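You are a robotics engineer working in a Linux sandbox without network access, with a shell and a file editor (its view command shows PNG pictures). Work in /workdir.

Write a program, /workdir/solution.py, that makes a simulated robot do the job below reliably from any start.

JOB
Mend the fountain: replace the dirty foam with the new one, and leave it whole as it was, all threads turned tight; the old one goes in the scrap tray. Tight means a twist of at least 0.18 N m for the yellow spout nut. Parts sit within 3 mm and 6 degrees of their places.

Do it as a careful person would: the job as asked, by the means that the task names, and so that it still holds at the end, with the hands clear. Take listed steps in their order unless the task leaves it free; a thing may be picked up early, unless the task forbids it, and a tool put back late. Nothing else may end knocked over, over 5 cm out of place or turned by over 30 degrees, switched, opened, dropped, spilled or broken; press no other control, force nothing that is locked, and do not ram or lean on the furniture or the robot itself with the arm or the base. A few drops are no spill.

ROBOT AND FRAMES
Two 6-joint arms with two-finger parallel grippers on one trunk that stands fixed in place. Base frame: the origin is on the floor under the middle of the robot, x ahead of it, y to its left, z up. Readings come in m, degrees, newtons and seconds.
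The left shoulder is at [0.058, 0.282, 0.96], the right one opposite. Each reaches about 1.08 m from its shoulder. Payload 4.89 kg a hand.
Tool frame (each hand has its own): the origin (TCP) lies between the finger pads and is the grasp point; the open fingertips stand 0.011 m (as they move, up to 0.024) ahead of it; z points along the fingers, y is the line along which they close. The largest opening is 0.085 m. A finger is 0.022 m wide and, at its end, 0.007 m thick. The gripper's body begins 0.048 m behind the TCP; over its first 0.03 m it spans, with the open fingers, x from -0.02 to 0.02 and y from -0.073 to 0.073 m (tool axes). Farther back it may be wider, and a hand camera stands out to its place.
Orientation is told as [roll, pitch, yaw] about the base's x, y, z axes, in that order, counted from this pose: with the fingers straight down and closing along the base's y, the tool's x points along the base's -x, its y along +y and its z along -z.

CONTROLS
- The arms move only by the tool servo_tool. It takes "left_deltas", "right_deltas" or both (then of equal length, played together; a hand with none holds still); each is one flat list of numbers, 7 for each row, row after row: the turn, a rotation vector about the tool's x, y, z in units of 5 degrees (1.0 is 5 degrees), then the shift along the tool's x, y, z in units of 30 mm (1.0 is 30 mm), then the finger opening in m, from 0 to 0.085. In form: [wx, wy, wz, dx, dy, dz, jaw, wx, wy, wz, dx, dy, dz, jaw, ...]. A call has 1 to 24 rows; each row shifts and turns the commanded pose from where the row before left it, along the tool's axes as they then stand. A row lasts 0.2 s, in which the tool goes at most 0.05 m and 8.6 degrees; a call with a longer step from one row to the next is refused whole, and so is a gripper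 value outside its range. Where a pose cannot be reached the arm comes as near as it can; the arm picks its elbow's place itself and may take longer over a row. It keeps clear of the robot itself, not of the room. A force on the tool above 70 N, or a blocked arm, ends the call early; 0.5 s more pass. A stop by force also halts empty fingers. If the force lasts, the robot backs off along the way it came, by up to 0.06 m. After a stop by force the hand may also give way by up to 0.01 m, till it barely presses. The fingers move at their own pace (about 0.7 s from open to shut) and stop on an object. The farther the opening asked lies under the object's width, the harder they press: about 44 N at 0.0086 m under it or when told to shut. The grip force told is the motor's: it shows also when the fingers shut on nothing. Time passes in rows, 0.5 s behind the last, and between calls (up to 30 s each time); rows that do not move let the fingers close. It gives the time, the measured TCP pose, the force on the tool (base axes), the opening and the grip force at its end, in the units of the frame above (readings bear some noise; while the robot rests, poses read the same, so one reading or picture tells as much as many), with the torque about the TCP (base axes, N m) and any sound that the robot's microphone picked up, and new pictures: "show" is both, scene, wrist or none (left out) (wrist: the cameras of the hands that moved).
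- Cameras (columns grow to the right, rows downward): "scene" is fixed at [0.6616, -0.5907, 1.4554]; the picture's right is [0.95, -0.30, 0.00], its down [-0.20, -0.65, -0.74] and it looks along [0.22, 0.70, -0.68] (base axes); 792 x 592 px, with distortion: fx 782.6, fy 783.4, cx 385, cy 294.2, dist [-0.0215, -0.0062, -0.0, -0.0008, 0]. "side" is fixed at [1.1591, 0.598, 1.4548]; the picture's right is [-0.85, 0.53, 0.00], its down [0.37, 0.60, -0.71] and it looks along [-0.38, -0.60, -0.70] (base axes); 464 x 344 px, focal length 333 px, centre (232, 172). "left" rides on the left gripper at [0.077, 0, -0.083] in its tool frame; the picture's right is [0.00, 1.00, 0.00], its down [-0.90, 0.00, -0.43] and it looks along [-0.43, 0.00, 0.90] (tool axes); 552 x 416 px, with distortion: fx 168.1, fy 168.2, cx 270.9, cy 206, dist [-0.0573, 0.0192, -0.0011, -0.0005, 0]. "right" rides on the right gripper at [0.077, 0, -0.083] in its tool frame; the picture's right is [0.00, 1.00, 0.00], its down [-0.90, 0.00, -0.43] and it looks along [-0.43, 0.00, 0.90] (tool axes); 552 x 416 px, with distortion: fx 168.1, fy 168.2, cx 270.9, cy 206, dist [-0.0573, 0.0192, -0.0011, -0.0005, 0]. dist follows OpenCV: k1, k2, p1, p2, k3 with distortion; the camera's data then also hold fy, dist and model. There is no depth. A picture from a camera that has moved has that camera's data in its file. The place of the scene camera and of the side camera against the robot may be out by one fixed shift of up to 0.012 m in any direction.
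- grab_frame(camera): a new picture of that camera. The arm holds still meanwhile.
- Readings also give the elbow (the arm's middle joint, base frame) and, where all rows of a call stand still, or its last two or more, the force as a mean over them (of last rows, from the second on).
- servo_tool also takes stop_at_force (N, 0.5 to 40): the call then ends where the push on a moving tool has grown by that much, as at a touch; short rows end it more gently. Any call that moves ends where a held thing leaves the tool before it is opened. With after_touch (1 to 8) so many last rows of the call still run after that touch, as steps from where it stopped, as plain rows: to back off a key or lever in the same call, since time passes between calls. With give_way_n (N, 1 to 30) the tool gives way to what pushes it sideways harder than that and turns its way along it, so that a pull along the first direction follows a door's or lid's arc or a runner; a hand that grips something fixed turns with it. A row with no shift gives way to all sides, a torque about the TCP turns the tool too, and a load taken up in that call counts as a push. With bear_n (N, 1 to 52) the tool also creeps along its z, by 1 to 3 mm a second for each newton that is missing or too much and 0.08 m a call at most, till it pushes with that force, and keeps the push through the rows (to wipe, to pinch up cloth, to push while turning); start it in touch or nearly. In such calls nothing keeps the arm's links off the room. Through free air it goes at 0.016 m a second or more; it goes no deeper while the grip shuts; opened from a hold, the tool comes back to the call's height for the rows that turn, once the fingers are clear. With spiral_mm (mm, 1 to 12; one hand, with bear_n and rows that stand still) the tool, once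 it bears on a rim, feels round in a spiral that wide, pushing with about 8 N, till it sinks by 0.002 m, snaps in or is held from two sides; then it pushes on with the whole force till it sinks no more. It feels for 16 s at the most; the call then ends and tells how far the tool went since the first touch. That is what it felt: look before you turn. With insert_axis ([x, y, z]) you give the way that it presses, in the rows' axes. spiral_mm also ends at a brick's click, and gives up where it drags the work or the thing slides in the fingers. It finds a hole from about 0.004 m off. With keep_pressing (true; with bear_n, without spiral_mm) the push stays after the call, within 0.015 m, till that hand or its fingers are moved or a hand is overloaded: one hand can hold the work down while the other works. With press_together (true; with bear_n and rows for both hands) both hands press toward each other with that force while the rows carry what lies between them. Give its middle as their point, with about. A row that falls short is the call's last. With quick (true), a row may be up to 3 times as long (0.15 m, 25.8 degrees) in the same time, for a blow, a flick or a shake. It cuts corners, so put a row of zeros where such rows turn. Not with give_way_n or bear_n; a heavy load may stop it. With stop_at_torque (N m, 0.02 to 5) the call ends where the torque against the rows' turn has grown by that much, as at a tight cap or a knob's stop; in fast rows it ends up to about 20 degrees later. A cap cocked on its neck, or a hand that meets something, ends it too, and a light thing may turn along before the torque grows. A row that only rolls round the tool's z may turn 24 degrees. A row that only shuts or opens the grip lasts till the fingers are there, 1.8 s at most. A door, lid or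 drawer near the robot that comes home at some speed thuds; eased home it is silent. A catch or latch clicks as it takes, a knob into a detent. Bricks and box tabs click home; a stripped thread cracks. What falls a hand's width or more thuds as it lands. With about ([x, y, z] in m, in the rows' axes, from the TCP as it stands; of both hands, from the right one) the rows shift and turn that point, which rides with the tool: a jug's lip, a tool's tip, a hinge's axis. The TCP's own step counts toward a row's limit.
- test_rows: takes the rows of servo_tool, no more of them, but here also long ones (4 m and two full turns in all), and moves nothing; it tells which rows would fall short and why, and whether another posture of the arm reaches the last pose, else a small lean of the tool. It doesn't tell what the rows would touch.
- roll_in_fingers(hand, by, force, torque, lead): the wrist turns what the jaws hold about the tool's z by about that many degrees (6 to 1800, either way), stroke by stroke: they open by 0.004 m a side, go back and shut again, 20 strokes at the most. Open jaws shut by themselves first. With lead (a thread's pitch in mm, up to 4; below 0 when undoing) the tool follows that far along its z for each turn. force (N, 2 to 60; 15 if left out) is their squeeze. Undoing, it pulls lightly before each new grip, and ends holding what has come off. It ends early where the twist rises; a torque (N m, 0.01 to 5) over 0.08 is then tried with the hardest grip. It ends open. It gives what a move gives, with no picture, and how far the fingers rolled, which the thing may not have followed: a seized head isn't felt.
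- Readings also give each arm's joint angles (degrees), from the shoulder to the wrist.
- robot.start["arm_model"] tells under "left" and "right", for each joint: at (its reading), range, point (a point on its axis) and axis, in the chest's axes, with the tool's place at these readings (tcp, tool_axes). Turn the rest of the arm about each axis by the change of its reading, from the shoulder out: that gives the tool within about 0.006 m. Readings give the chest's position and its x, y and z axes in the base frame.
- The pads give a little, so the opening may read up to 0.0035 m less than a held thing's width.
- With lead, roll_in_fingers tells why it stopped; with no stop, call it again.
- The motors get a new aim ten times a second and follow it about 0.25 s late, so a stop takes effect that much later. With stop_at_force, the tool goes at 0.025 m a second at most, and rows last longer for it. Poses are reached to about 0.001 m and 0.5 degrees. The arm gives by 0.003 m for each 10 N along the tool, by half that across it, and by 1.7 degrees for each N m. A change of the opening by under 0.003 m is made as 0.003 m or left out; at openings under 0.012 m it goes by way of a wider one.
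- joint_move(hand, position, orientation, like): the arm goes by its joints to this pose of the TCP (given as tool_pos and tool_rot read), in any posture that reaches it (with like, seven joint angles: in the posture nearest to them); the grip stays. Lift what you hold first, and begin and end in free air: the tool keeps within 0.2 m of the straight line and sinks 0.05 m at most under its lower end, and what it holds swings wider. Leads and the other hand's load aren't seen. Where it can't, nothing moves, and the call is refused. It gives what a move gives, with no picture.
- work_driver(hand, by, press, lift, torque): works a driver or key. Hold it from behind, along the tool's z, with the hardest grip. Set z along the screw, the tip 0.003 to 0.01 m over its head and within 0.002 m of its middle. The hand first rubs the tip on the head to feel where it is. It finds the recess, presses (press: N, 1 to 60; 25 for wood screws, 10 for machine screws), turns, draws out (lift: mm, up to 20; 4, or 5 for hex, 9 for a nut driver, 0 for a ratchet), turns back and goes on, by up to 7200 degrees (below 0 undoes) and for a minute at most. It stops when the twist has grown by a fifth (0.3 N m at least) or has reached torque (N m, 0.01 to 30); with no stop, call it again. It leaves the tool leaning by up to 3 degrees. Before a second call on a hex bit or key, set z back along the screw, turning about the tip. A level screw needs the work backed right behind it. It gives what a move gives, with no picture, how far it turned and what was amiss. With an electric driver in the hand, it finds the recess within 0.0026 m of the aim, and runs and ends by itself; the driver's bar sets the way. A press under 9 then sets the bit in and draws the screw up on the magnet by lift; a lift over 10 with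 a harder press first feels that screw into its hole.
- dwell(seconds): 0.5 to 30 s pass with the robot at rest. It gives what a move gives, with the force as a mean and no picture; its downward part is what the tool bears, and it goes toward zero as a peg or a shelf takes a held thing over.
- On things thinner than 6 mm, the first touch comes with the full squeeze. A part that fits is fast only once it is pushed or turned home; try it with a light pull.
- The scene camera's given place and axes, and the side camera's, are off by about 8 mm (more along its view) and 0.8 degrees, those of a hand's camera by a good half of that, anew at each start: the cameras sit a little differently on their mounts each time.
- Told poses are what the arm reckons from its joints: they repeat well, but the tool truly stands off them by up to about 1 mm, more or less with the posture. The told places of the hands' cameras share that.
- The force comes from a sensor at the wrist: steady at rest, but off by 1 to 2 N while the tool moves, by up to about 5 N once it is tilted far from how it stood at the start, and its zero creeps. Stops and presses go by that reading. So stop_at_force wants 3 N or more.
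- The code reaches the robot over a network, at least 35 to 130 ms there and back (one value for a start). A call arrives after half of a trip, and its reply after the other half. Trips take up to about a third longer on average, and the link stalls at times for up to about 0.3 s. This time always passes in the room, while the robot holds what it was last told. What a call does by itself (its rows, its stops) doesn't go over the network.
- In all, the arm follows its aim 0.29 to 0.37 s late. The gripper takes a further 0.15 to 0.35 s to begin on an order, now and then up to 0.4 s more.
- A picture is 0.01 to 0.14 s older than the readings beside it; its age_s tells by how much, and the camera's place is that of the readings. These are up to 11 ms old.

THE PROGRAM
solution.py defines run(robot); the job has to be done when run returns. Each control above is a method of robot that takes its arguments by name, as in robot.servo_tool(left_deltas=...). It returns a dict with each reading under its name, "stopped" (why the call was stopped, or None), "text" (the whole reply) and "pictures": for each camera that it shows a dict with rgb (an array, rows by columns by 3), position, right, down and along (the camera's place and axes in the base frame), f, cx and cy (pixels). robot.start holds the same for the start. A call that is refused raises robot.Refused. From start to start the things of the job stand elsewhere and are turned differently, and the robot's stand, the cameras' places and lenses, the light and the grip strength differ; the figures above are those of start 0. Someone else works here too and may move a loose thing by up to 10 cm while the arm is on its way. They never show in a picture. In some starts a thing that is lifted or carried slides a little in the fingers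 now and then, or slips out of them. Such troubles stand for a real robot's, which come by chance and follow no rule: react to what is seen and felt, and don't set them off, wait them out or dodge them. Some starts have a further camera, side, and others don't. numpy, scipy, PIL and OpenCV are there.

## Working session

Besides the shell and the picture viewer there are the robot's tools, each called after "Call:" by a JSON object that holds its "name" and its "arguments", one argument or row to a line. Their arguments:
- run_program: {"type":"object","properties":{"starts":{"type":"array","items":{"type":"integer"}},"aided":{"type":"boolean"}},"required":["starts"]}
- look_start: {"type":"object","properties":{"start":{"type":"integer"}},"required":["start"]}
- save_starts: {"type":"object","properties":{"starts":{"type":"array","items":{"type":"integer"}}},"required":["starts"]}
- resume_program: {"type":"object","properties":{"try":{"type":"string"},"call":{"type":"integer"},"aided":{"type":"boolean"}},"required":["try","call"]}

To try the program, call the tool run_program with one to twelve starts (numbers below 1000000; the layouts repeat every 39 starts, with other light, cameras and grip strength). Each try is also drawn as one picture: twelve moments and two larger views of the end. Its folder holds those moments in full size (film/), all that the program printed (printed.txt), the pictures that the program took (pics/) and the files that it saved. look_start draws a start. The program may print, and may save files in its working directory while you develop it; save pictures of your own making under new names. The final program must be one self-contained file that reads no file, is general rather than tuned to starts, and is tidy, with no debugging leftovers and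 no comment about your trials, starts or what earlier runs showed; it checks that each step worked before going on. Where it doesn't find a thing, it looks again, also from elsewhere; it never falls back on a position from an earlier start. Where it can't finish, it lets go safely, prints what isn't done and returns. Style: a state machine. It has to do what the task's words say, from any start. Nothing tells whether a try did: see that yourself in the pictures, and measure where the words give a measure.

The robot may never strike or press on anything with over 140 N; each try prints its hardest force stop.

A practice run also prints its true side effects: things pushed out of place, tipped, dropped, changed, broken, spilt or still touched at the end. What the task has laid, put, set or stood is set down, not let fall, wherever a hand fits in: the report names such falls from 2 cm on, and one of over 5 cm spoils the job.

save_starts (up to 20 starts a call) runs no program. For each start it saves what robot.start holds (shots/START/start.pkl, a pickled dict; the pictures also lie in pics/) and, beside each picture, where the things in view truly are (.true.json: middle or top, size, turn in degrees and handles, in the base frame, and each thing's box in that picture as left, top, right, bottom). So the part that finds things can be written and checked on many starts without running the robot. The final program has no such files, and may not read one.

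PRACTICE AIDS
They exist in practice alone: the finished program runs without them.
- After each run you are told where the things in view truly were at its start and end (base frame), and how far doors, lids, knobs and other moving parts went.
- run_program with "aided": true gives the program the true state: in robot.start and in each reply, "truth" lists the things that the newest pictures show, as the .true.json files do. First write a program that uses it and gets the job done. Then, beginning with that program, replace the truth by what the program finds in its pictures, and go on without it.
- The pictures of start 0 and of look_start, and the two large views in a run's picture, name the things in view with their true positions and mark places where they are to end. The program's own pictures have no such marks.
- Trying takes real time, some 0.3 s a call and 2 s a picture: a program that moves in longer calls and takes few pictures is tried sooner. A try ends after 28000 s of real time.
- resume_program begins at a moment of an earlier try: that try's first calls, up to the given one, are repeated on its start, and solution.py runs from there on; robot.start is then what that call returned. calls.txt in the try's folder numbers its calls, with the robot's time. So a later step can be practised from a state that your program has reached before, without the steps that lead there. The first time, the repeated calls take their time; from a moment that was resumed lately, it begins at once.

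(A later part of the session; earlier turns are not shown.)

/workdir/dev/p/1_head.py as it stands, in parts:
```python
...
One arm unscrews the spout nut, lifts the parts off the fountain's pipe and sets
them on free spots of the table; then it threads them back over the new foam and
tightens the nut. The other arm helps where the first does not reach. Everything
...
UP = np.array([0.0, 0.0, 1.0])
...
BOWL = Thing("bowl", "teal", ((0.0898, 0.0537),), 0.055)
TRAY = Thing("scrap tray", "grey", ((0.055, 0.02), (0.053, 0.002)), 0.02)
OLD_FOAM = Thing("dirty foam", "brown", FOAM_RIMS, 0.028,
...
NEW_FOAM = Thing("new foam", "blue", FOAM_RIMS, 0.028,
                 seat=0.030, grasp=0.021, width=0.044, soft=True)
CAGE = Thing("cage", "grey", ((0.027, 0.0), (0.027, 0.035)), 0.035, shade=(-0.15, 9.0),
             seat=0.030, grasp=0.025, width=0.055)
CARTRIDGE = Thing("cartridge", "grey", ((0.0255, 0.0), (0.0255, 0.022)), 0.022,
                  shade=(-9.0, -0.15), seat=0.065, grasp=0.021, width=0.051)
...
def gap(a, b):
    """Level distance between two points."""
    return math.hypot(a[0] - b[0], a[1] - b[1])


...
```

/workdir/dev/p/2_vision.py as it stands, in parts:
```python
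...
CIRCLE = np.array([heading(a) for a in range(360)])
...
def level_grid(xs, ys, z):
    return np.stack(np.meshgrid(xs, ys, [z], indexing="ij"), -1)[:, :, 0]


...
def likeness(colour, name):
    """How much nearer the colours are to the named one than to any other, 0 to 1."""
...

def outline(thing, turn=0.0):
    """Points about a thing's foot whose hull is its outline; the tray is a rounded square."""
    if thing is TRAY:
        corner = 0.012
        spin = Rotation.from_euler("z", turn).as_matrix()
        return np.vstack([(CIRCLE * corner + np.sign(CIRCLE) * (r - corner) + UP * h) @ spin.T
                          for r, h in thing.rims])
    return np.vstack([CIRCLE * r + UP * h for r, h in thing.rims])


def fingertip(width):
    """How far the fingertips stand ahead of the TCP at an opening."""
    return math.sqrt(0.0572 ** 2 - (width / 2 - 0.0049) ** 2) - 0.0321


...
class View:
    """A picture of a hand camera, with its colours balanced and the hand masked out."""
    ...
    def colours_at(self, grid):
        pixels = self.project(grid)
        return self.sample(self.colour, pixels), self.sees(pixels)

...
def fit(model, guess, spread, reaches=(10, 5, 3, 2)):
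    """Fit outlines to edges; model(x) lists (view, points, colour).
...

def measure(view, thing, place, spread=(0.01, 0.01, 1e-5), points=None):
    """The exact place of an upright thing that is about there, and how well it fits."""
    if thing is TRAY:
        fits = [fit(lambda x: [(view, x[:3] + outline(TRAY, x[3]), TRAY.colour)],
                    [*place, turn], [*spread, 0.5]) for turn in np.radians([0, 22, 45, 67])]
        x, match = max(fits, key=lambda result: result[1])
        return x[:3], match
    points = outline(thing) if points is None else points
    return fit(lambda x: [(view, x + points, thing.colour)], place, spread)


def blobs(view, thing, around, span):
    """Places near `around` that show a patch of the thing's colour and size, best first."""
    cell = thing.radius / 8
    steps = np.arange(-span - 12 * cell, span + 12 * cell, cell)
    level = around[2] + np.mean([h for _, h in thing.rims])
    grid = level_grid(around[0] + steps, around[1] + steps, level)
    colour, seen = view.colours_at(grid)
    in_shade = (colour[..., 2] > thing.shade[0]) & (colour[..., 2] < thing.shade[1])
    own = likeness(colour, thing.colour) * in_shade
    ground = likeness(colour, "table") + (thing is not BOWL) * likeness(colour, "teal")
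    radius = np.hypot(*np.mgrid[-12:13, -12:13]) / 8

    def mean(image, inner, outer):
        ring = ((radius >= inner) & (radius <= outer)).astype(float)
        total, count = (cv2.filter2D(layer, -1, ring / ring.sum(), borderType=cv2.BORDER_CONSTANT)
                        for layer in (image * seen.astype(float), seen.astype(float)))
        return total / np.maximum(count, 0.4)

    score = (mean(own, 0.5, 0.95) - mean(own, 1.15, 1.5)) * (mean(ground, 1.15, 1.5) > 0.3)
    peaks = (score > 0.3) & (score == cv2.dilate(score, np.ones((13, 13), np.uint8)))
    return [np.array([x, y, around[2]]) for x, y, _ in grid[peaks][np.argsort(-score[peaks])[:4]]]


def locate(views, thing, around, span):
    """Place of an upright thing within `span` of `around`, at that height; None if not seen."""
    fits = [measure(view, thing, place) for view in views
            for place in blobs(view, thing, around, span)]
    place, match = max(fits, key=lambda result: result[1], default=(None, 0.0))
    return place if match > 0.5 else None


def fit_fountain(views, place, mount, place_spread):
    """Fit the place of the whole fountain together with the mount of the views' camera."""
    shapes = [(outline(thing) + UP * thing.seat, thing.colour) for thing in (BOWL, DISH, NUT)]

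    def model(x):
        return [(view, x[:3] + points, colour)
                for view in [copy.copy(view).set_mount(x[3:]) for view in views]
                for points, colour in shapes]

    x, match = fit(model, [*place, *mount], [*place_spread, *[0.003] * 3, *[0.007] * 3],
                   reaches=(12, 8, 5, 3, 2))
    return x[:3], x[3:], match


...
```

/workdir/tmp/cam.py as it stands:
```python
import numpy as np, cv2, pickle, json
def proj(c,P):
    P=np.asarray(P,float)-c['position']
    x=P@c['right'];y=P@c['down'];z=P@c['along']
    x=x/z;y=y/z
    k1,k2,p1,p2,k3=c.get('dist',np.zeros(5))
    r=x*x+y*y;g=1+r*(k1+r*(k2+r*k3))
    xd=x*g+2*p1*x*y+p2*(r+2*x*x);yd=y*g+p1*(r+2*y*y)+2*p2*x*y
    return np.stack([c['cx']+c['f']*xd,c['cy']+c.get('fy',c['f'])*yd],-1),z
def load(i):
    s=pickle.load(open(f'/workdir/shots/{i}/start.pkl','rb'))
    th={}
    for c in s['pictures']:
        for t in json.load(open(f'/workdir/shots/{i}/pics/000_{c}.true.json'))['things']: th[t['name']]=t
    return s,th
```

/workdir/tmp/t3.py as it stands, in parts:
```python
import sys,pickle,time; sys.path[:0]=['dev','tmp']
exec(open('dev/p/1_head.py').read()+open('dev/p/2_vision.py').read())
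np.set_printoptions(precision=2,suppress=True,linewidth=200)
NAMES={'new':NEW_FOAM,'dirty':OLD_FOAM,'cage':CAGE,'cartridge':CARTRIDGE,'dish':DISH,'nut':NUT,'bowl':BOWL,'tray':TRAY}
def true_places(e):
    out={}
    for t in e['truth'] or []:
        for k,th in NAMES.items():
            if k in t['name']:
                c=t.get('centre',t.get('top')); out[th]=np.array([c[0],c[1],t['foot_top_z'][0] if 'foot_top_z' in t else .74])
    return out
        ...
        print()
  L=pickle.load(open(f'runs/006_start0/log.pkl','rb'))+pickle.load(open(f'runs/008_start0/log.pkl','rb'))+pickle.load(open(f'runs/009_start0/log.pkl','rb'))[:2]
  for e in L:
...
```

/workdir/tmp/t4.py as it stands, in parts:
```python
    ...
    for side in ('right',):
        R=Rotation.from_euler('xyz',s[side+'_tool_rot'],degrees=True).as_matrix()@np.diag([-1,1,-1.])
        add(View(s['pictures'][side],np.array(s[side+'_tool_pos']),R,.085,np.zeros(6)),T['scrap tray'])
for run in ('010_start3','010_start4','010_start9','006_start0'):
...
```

View /workdir/tmp/a.png

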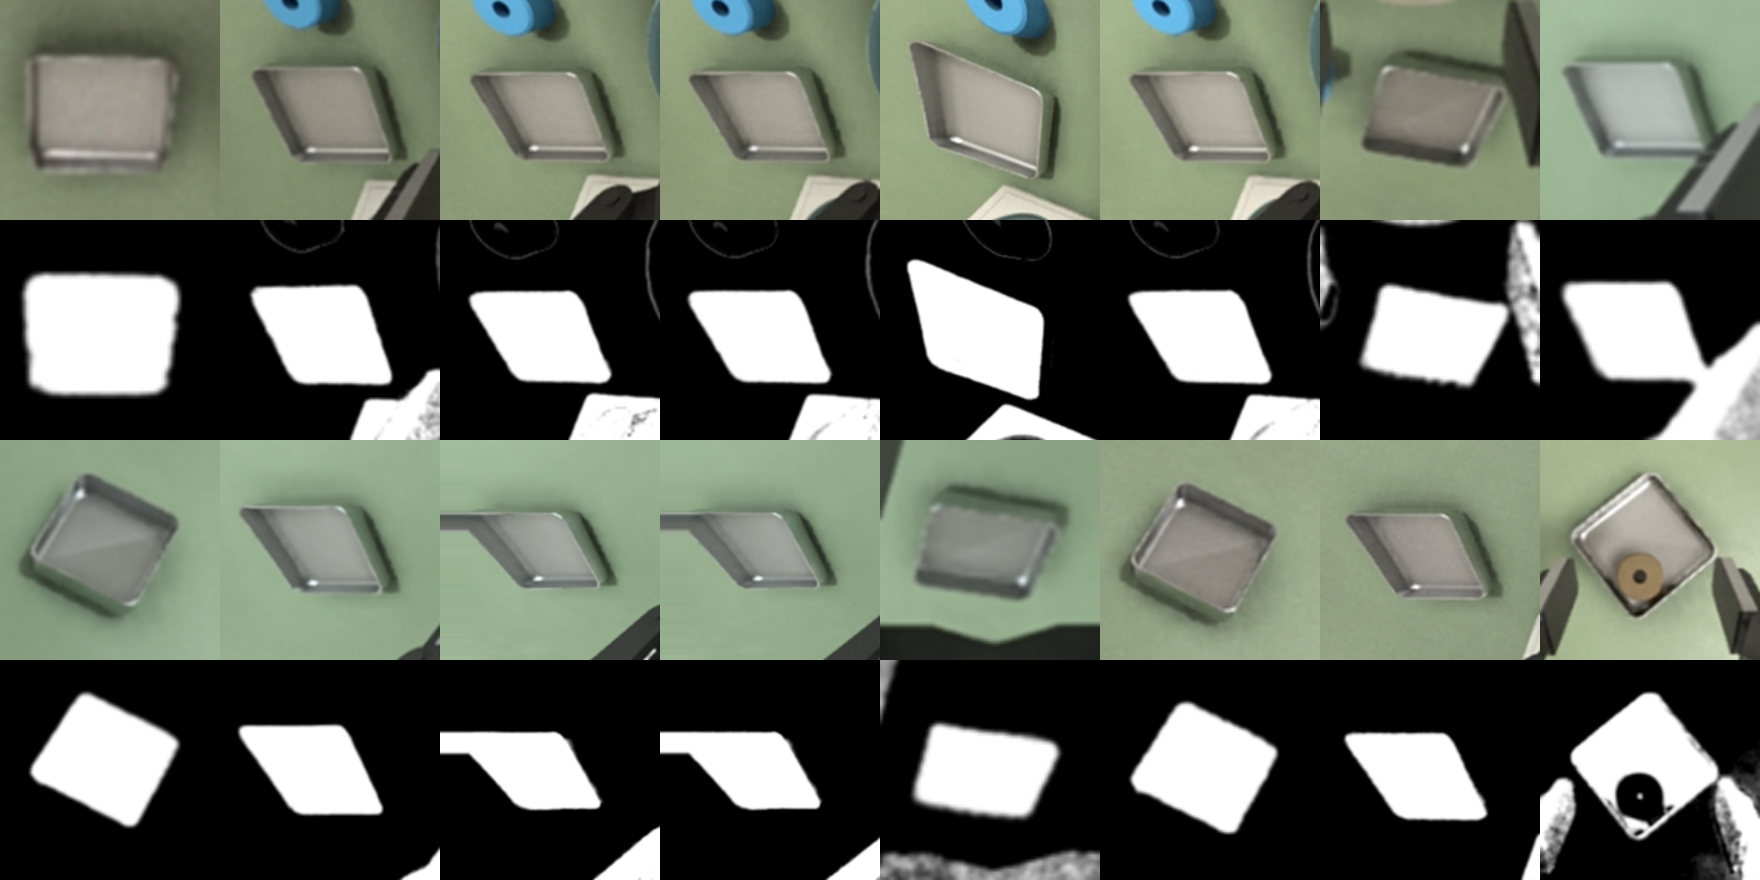

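```bash
cd /workdir && python - <<'E'
import re
p='dev/p/2_vision.py'; s=open(p).read()
a=s.index('def outline('); b=s.index('def fingertip(')
s=s[:a]+'''def outline(thing):
    """Points about a round thing's foot whose hull is its outline."""
    return np.vstack([CIRCLE * r + UP * h for r, h in thing.rims])


'''+s[b:]
a=s.index('def measure('); b=s.index('def fit_fountain(')
s=s[:a]+'''def measure(view, thing, place, spread=(0.01, 0.01, 1e-5), points=None):
    """The exact place of an upright round thing that is about there, and how well it fits."""
    points = outline(thing) if points is None else points
    return fit(lambda x: [(view, x + points, thing.colour)], place, spread)


def patches(view, thing, around, span):
    """Places near `around` that show the thing's colour in its shape and size, with scores."""
    cell = thing.radius / 14
    steps = np.arange(-span - 20 * cell, span + 20 * cell, cell)
    level = around[2] + np.mean([h for _, h in thing.rims])
    grid = level_grid(around[0] + steps, around[1] + steps, level)
    colour, seen = view.colours_at(grid)
    in_shade = (colour[..., 2] > thing.shade[0]) & (colour[..., 2] < thing.shade[1])
    own = likeness(colour, thing.colour) * in_shade * seen
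    ground = (likeness(colour, "table") + (thing is not BOWL) * likeness(colour, "teal")) * seen

    def mean(image, ring):
        return cv2.filter2D(image.astype(np.float32), -1, ring / ring.sum(),
                            borderType=cv2.BORDER_CONSTANT)

    def scores(radius):
        inside, outside = (radius > 0.5) & (radius <= 1), (radius > 1) & (radius < 1.4)
        seen_in, seen_out = (np.maximum(mean(seen, ring), 0.35) for ring in (inside, outside))
        contrast = mean(own, inside) / seen_in - mean(own, outside) / seen_out
        return (contrast - 0.15 * (2 - seen_in - seen_out)) * (mean(ground, outside) > 0.3 * seen_out)

    u, v = np.mgrid[-28:29, -28:29] / 14
    if thing is TRAY:
        score = np.max([scores(np.maximum(abs(c * u + s * v), abs(c * v - s * u)))
                        for c, s, _ in CIRCLE[:90:9]], 0)
    else:
        score = scores(np.hypot(u, v))
    peaks = (score > 0.25) & (score == cv2.dilate(score, np.ones((21, 21), np.uint8)))
    found = [(np.array([x, y, around[2]]), s) for (x, y, _), s in zip(grid[peaks], score[peaks])]
    return sorted(found, key=lambda patch: -patch[1])[:3]


def locate(views, thing, around, span):
    """Place of an upright thing within `span` of `around`, at that height; None if not seen."""
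    best, best_score = None, 0.55 if thing is TRAY else 0.2
    for view in views:
        for place, score in patches(view, thing, around, span):
            if thing is not TRAY:
                place, match = measure(view, thing, place)
                score *= match * (match > 0.5)
            if score > best_score:
                best, best_score = place, score
    return best


'''+s[b:]
open(p,'w').write(s)
p='dev/p/1_head.py'; s=open(p).read()
s=s.replace('((0.055, 0.02), (0.053, 0.002))','((0.055, 0.02),)').replace('((0.027, 0.0), (0.027, 0.035))','((0.0277, 0.0), (0.0277, 0.035))').replace('((0.0255, 0.0), (0.0255, 0.022))','((0.0259, 0.0), (0.0259, 0.022))')
open(p,'w').write(s)
E
cat > tmp/t5.py <<'E'
from t3 import *
from cam import load
def fm(f,T): return [(round(gap(q,T)*1000),round(float(m),2)) for q,m in f]
for i in range(0,39,2):
    s,T=load(i); o=str(i)
    for th,k in ((TRAY,'scrap tray'),(NEW_FOAM,'new foam'),(BOWL,'dog fountain bowl')):
        t=T[k].get('top',T[k].get('centre')); V=[]
        for side in ('left','right'):
            R=Rotation.from_euler('xyz',s[side+'_tool_rot'],degrees=True).as_matrix()@np.diag([-1,1,-1.])
            V.append(View(s['pictures'][side],np.array(s[side+'_tool_pos']),R,.085,np.zeros(6)))
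        f=sorted(sum([patches(v,th,np.array([.85,.1,.74]),.45) for v in V],[]),key=lambda a:-a[1])[:3]
        q=locate(V,th,np.array([.85,.1,.74]),.45)
        o+=' | %s %s %s'%(th.name[:5],None if q is None else round(gap(q,t)*1000),fm(f,t))
    print(o)
L=pickle.load(open('runs/003_start0/log.pkl','rb'))[:5]
V=[View(e['pic'],e['p'],e['R'],e['width'],np.zeros(6)) for e in L]
c,mount,m=fit_fountain(V,np.array([.757,.059,.74]),np.zeros(6),(.01,.01,.001))
for e in pickle.load(open(f'runs/006_start0/log.pkl','rb'))+pickle.load(open(f'runs/007_start0/log.pkl','rb')):
    k=e['tag'].split(':')[0]
    if k not in ('new','dirty') or e['width']>.045: continue
    th=NAMES[k]; T=true_places(e)
    if th not in T: continue
    v=View(e['pic'],e['p'],e['R'],e['width'],mount); y=e['R'][:,1]; P=outline(th); up=P*UP; al=np.outer(P@y,y); ac=P-up-al
    x,m=fit(lambda x:[(v,np.r_[x[:2],T[th][2]]+up+ac*x[2]/.022+al*x[3]/.022,th.colour)],[*T[th][:2],.022,.02],[.01,.01,.01,.01])
    print(e['tag'],e['width'],(x[:2]-T[th][:2])*1000,x[2:]*1000,round(m,2), (e['p'][2]-T[th][2])*1000)
E
python tmp/t5.py
```

```text
0 | scrap 8 [(8, 0.88), (12, 0.87), (755, 0.6)] | new f 7 [(16, 0.65), (8, 0.65)] | bowl None [(11, 0.47), (26, 0.47)]
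2 | scrap 3 [(3, 0.86), (520, 0.48), (273, 0.48)] | new f 2 [(12, 0.53), (11, 0.53), (8, 0.51)] | bowl 55 [(45, 0.5), (30, 0.41)]
4 | scrap 4 [(4, 0.86), (658, 0.61), (227, 0.55)] | new f 8 [(2, 0.66), (18, 0.63), (6, 0.61)] | bowl 48 [(35, 0.42)]
6 | scrap 7 [(7, 0.88), (303, 0.64), (562, 0.57)] | new f None [] | bowl None [(34, 0.53), (38, 0.47)]
8 | scrap 7 [(7, 0.88), (3, 0.87), (295, 0.65)] | new f 5 [(19, 0.64), (8, 0.63), (6, 0.6)] | bowl None [(35, 0.53), (11, 0.45)]
10 | scrap 6 [(6, 0.88), (1, 0.87), (800, 0.51)] | new f 1 [(8, 0.65), (19, 0.63), (5, 0.61)] | bowl None [(32, 0.53), (8, 0.47)]
12 | scrap 5 [(5, 0.88), (10, 0.61), (466, 0.47)] | new f 6 [(7, 0.66), (20, 0.61)] | bowl None [(20, 0.48), (37, 0.45)]
14 | scrap 12 [(12, 0.88), (486, 0.56), (232, 0.48)] | new f 6 [(13, 0.42)] | bowl None [(43, 0.55), (40, 0.52), (121, 0.32)]
16 | scrap 20 [(20, 0.85), (14, 0.8), (232, 0.49)] | new f 8 [(9, 0.67), (9, 0.64), (18, 0.6)] | bowl 10 [(25, 0.57), (56, 0.57)]
18 | scrap 7 [(7, 0.85), (8, 0.74), (580, 0.54)] | new f 6 [(7, 0.65), (22, 0.63), (7, 0.63)] | bowl 59 [(48, 0.5), (20, 0.29)]
20 | scrap 8 [(8, 0.89), (4, 0.88), (536, 0.49)] | new f 3 [(6, 0.63), (2, 0.62), (19, 0.61)] | bowl 2 [(6, 0.54), (25, 0.51)]
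22 | scrap 9 [(9, 0.86), (5, 0.6), (583, 0.57)] | new f 10 [(10, 0.64), (11, 0.61)] | bowl 54 [(32, 0.44), (44, 0.43)]
24 | scrap 9 [(9, 0.87), (294, 0.59), (258, 0.46)] | new f 13 [(5, 0.61)] | bowl 13 [(5, 0.46), (32, 0.4)]
26 | scrap 4 [(4, 0.88), (11, 0.85), (270, 0.61)] | new f 6 [(14, 0.61), (6, 0.61), (23, 0.61)] | bowl None [(26, 0.47), (53, 0.36)]
28 | scrap 8 [(8, 0.88), (5, 0.87), (232, 0.75)] | new f 6 [(14, 0.63)] | bowl None [(9, 0.56), (42, 0.54)]
30 | scrap 8 [(8, 0.92), (4, 0.82), (286, 0.52)] | new f 7 [(4, 0.7), (14, 0.63)] | bowl None [(39, 0.5), (52, 0.47)]
32 | scrap 3 [(3, 0.88), (12, 0.82), (460, 0.51)] | new f 3 [(7, 0.66), (13, 0.63)] | bowl 11 [(40, 0.47), (14, 0.46)]
34 | scrap 11 [(11, 0.86), (5, 0.86), (150, 0.54)] | new f 3 [(8, 0.66), (27, 0.62), (10, 0.62)] | bowl None [(19, 0.55), (10, 0.5), (120, 0.34)]
36 | scrap 5 [(5, 0.87), (6, 0.87), (190, 0.47)] | new f 4 [(3, 0.65), (8, 0.64)] | bowl 10 [(15, 0.57), (18, 0.46)]
38 | scrap 9 [(9, 0.89), (6, 0.86), (226, 0.52)] | new f 6 [(6, 0.65), (16, 0.64), (4, 0.63)] | bowl 7 [(10, 0.55), (59, 0.3)]
dirty:held 0.0363 [-0.01 -0.09] [21.7  18.27] 1.0 29.000000000000025
new:held 0.0367 [-0.24 -0.85] [21.75 17.8 ] 1.0 28.899999999999928
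new:over 0.0367 [-0.04 -0.15] [21.93 18.14] 1.0 29.39999999999998
new:0.876 0.0367 [0.08 0.1 ] [21.82 17.99] 1.0 28.900000000000038
new:0.87 0.0367 [ 0.45 -0.16] [21.8  17.97] 1.0 28.800000000000047
new:0.864 0.0367 [-0.42 -0.54] [21.75 17.95] 1.0 28.59999999999996
new:0.857 0.0367 [-0.78 -0.7 ] [21.88 18.03] 1.0 29.100000000000016
new:0.85 0.0367 [ 0.56 -0.49] [21.84 17.99] 1.0 29.000000000000025
new:0.84 0.0367 [ 0.2  -0.24] [21.83 17.97] 1.0 28.800000000000047
new:0.82 0.0367 [ 0.26 -0.39] [21.95 18.24] 1.0 28.800000000000047
new:0.8 0.0367 [ 0.53 -0.18] [21.86 18.11] 1.0 28.899999999999928
new:0.775 0.0367 [0.28 0.41] [22.16 18.34] 0.56 28.39999999999998
new:up 0.0402 [-0.45 -0.4 ] [21.72 19.63] 1.0 28.000000000000025
new:0.876 0.0402 [ 0.22 -0.13] [21.84 19.88] 1.0 28.59999999999996
new:0.87 0.0402 [-0.07 -0.69] [21.74 19.66] 1.0 27.900000000000034
new:0.864 0.0406 [ 0.25 -0.49] [21.82 19.7 ] 1.0 28.000000000000025
new:0.857 0.0402 [-0.53 -0.25] [21.89 19.85] 1.0 28.800000000000047
new:0.85 0.0402 [ 0.19 -0.4 ] [22.24 19.91] 1.0 29.299999999999994
new:0.84 0.0402 [ 0.66 -0.46] [22.22 19.96] 1.0 29.600000000000072
new:0.82 0.0402 [ 0.53 -0.78] [22.04 19.89] 1.0 28.40000000000009
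new:0.8 0.0402 [ 0.77 -0.73] [22.16 19.78] 1.0 28.39999999999998
new:0.775 0.0406 [ 0.42 -0.47] [22.15 20.05] 0.58 28.29999999999999
```

```bash
cd /workdir && cat > tmp/t6.py <<'E'
from t3 import *
L=pickle.load(open('runs/003_start0/log.pkl','rb'))[:5]
V=[View(e['pic'],e['p'],e['R'],e['width'],np.zeros(6)) for e in L]
c,mount,m=fit_fountain(V,np.array([.757,.059,.74]),np.zeros(6),(.01,.01,.001))
V=[]
for e in pickle.load(open(f'runs/006_start0/log.pkl','rb'))+pickle.load(open(f'runs/008_start0/log.pkl','rb')):
    if e['cam']!='scene' and gap(e['p'],c)>.15: V.append(View(e['pic'],e['p'],e['R'],e['width'],mount)); print(e['tag'],gap(e['p'],c))
H=(0,.008,.02,.035)
x,m=fit(lambda x:[(v,c+np.vstack([CIRCLE*r+UP*h for r,h in [*zip(x,H),(.0898,.0537)]]),'teal') for v in V],[.07,.076,.082,.086],[.005]*4)
print(x*1000,m)
E
python tmp/t6.py
```

```text
nut:left 0.178946486706489
dish:left 0.32539056241260333
cartridge:left 0.17525486936842688
cage:left 0.25212126081480696
dirty:left 0.23575095684468925
new:hover 0.2246881720929355
new:pre 0.22475116501457262
new:held 0.22515857479304993
cartridge:hover 0.17527400462370565
cartridge:pre 0.17511427303882893
cartridge:held 0.17480143732655853
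[77.45 78.58 82.   85.78] 0.5510204081632653
```

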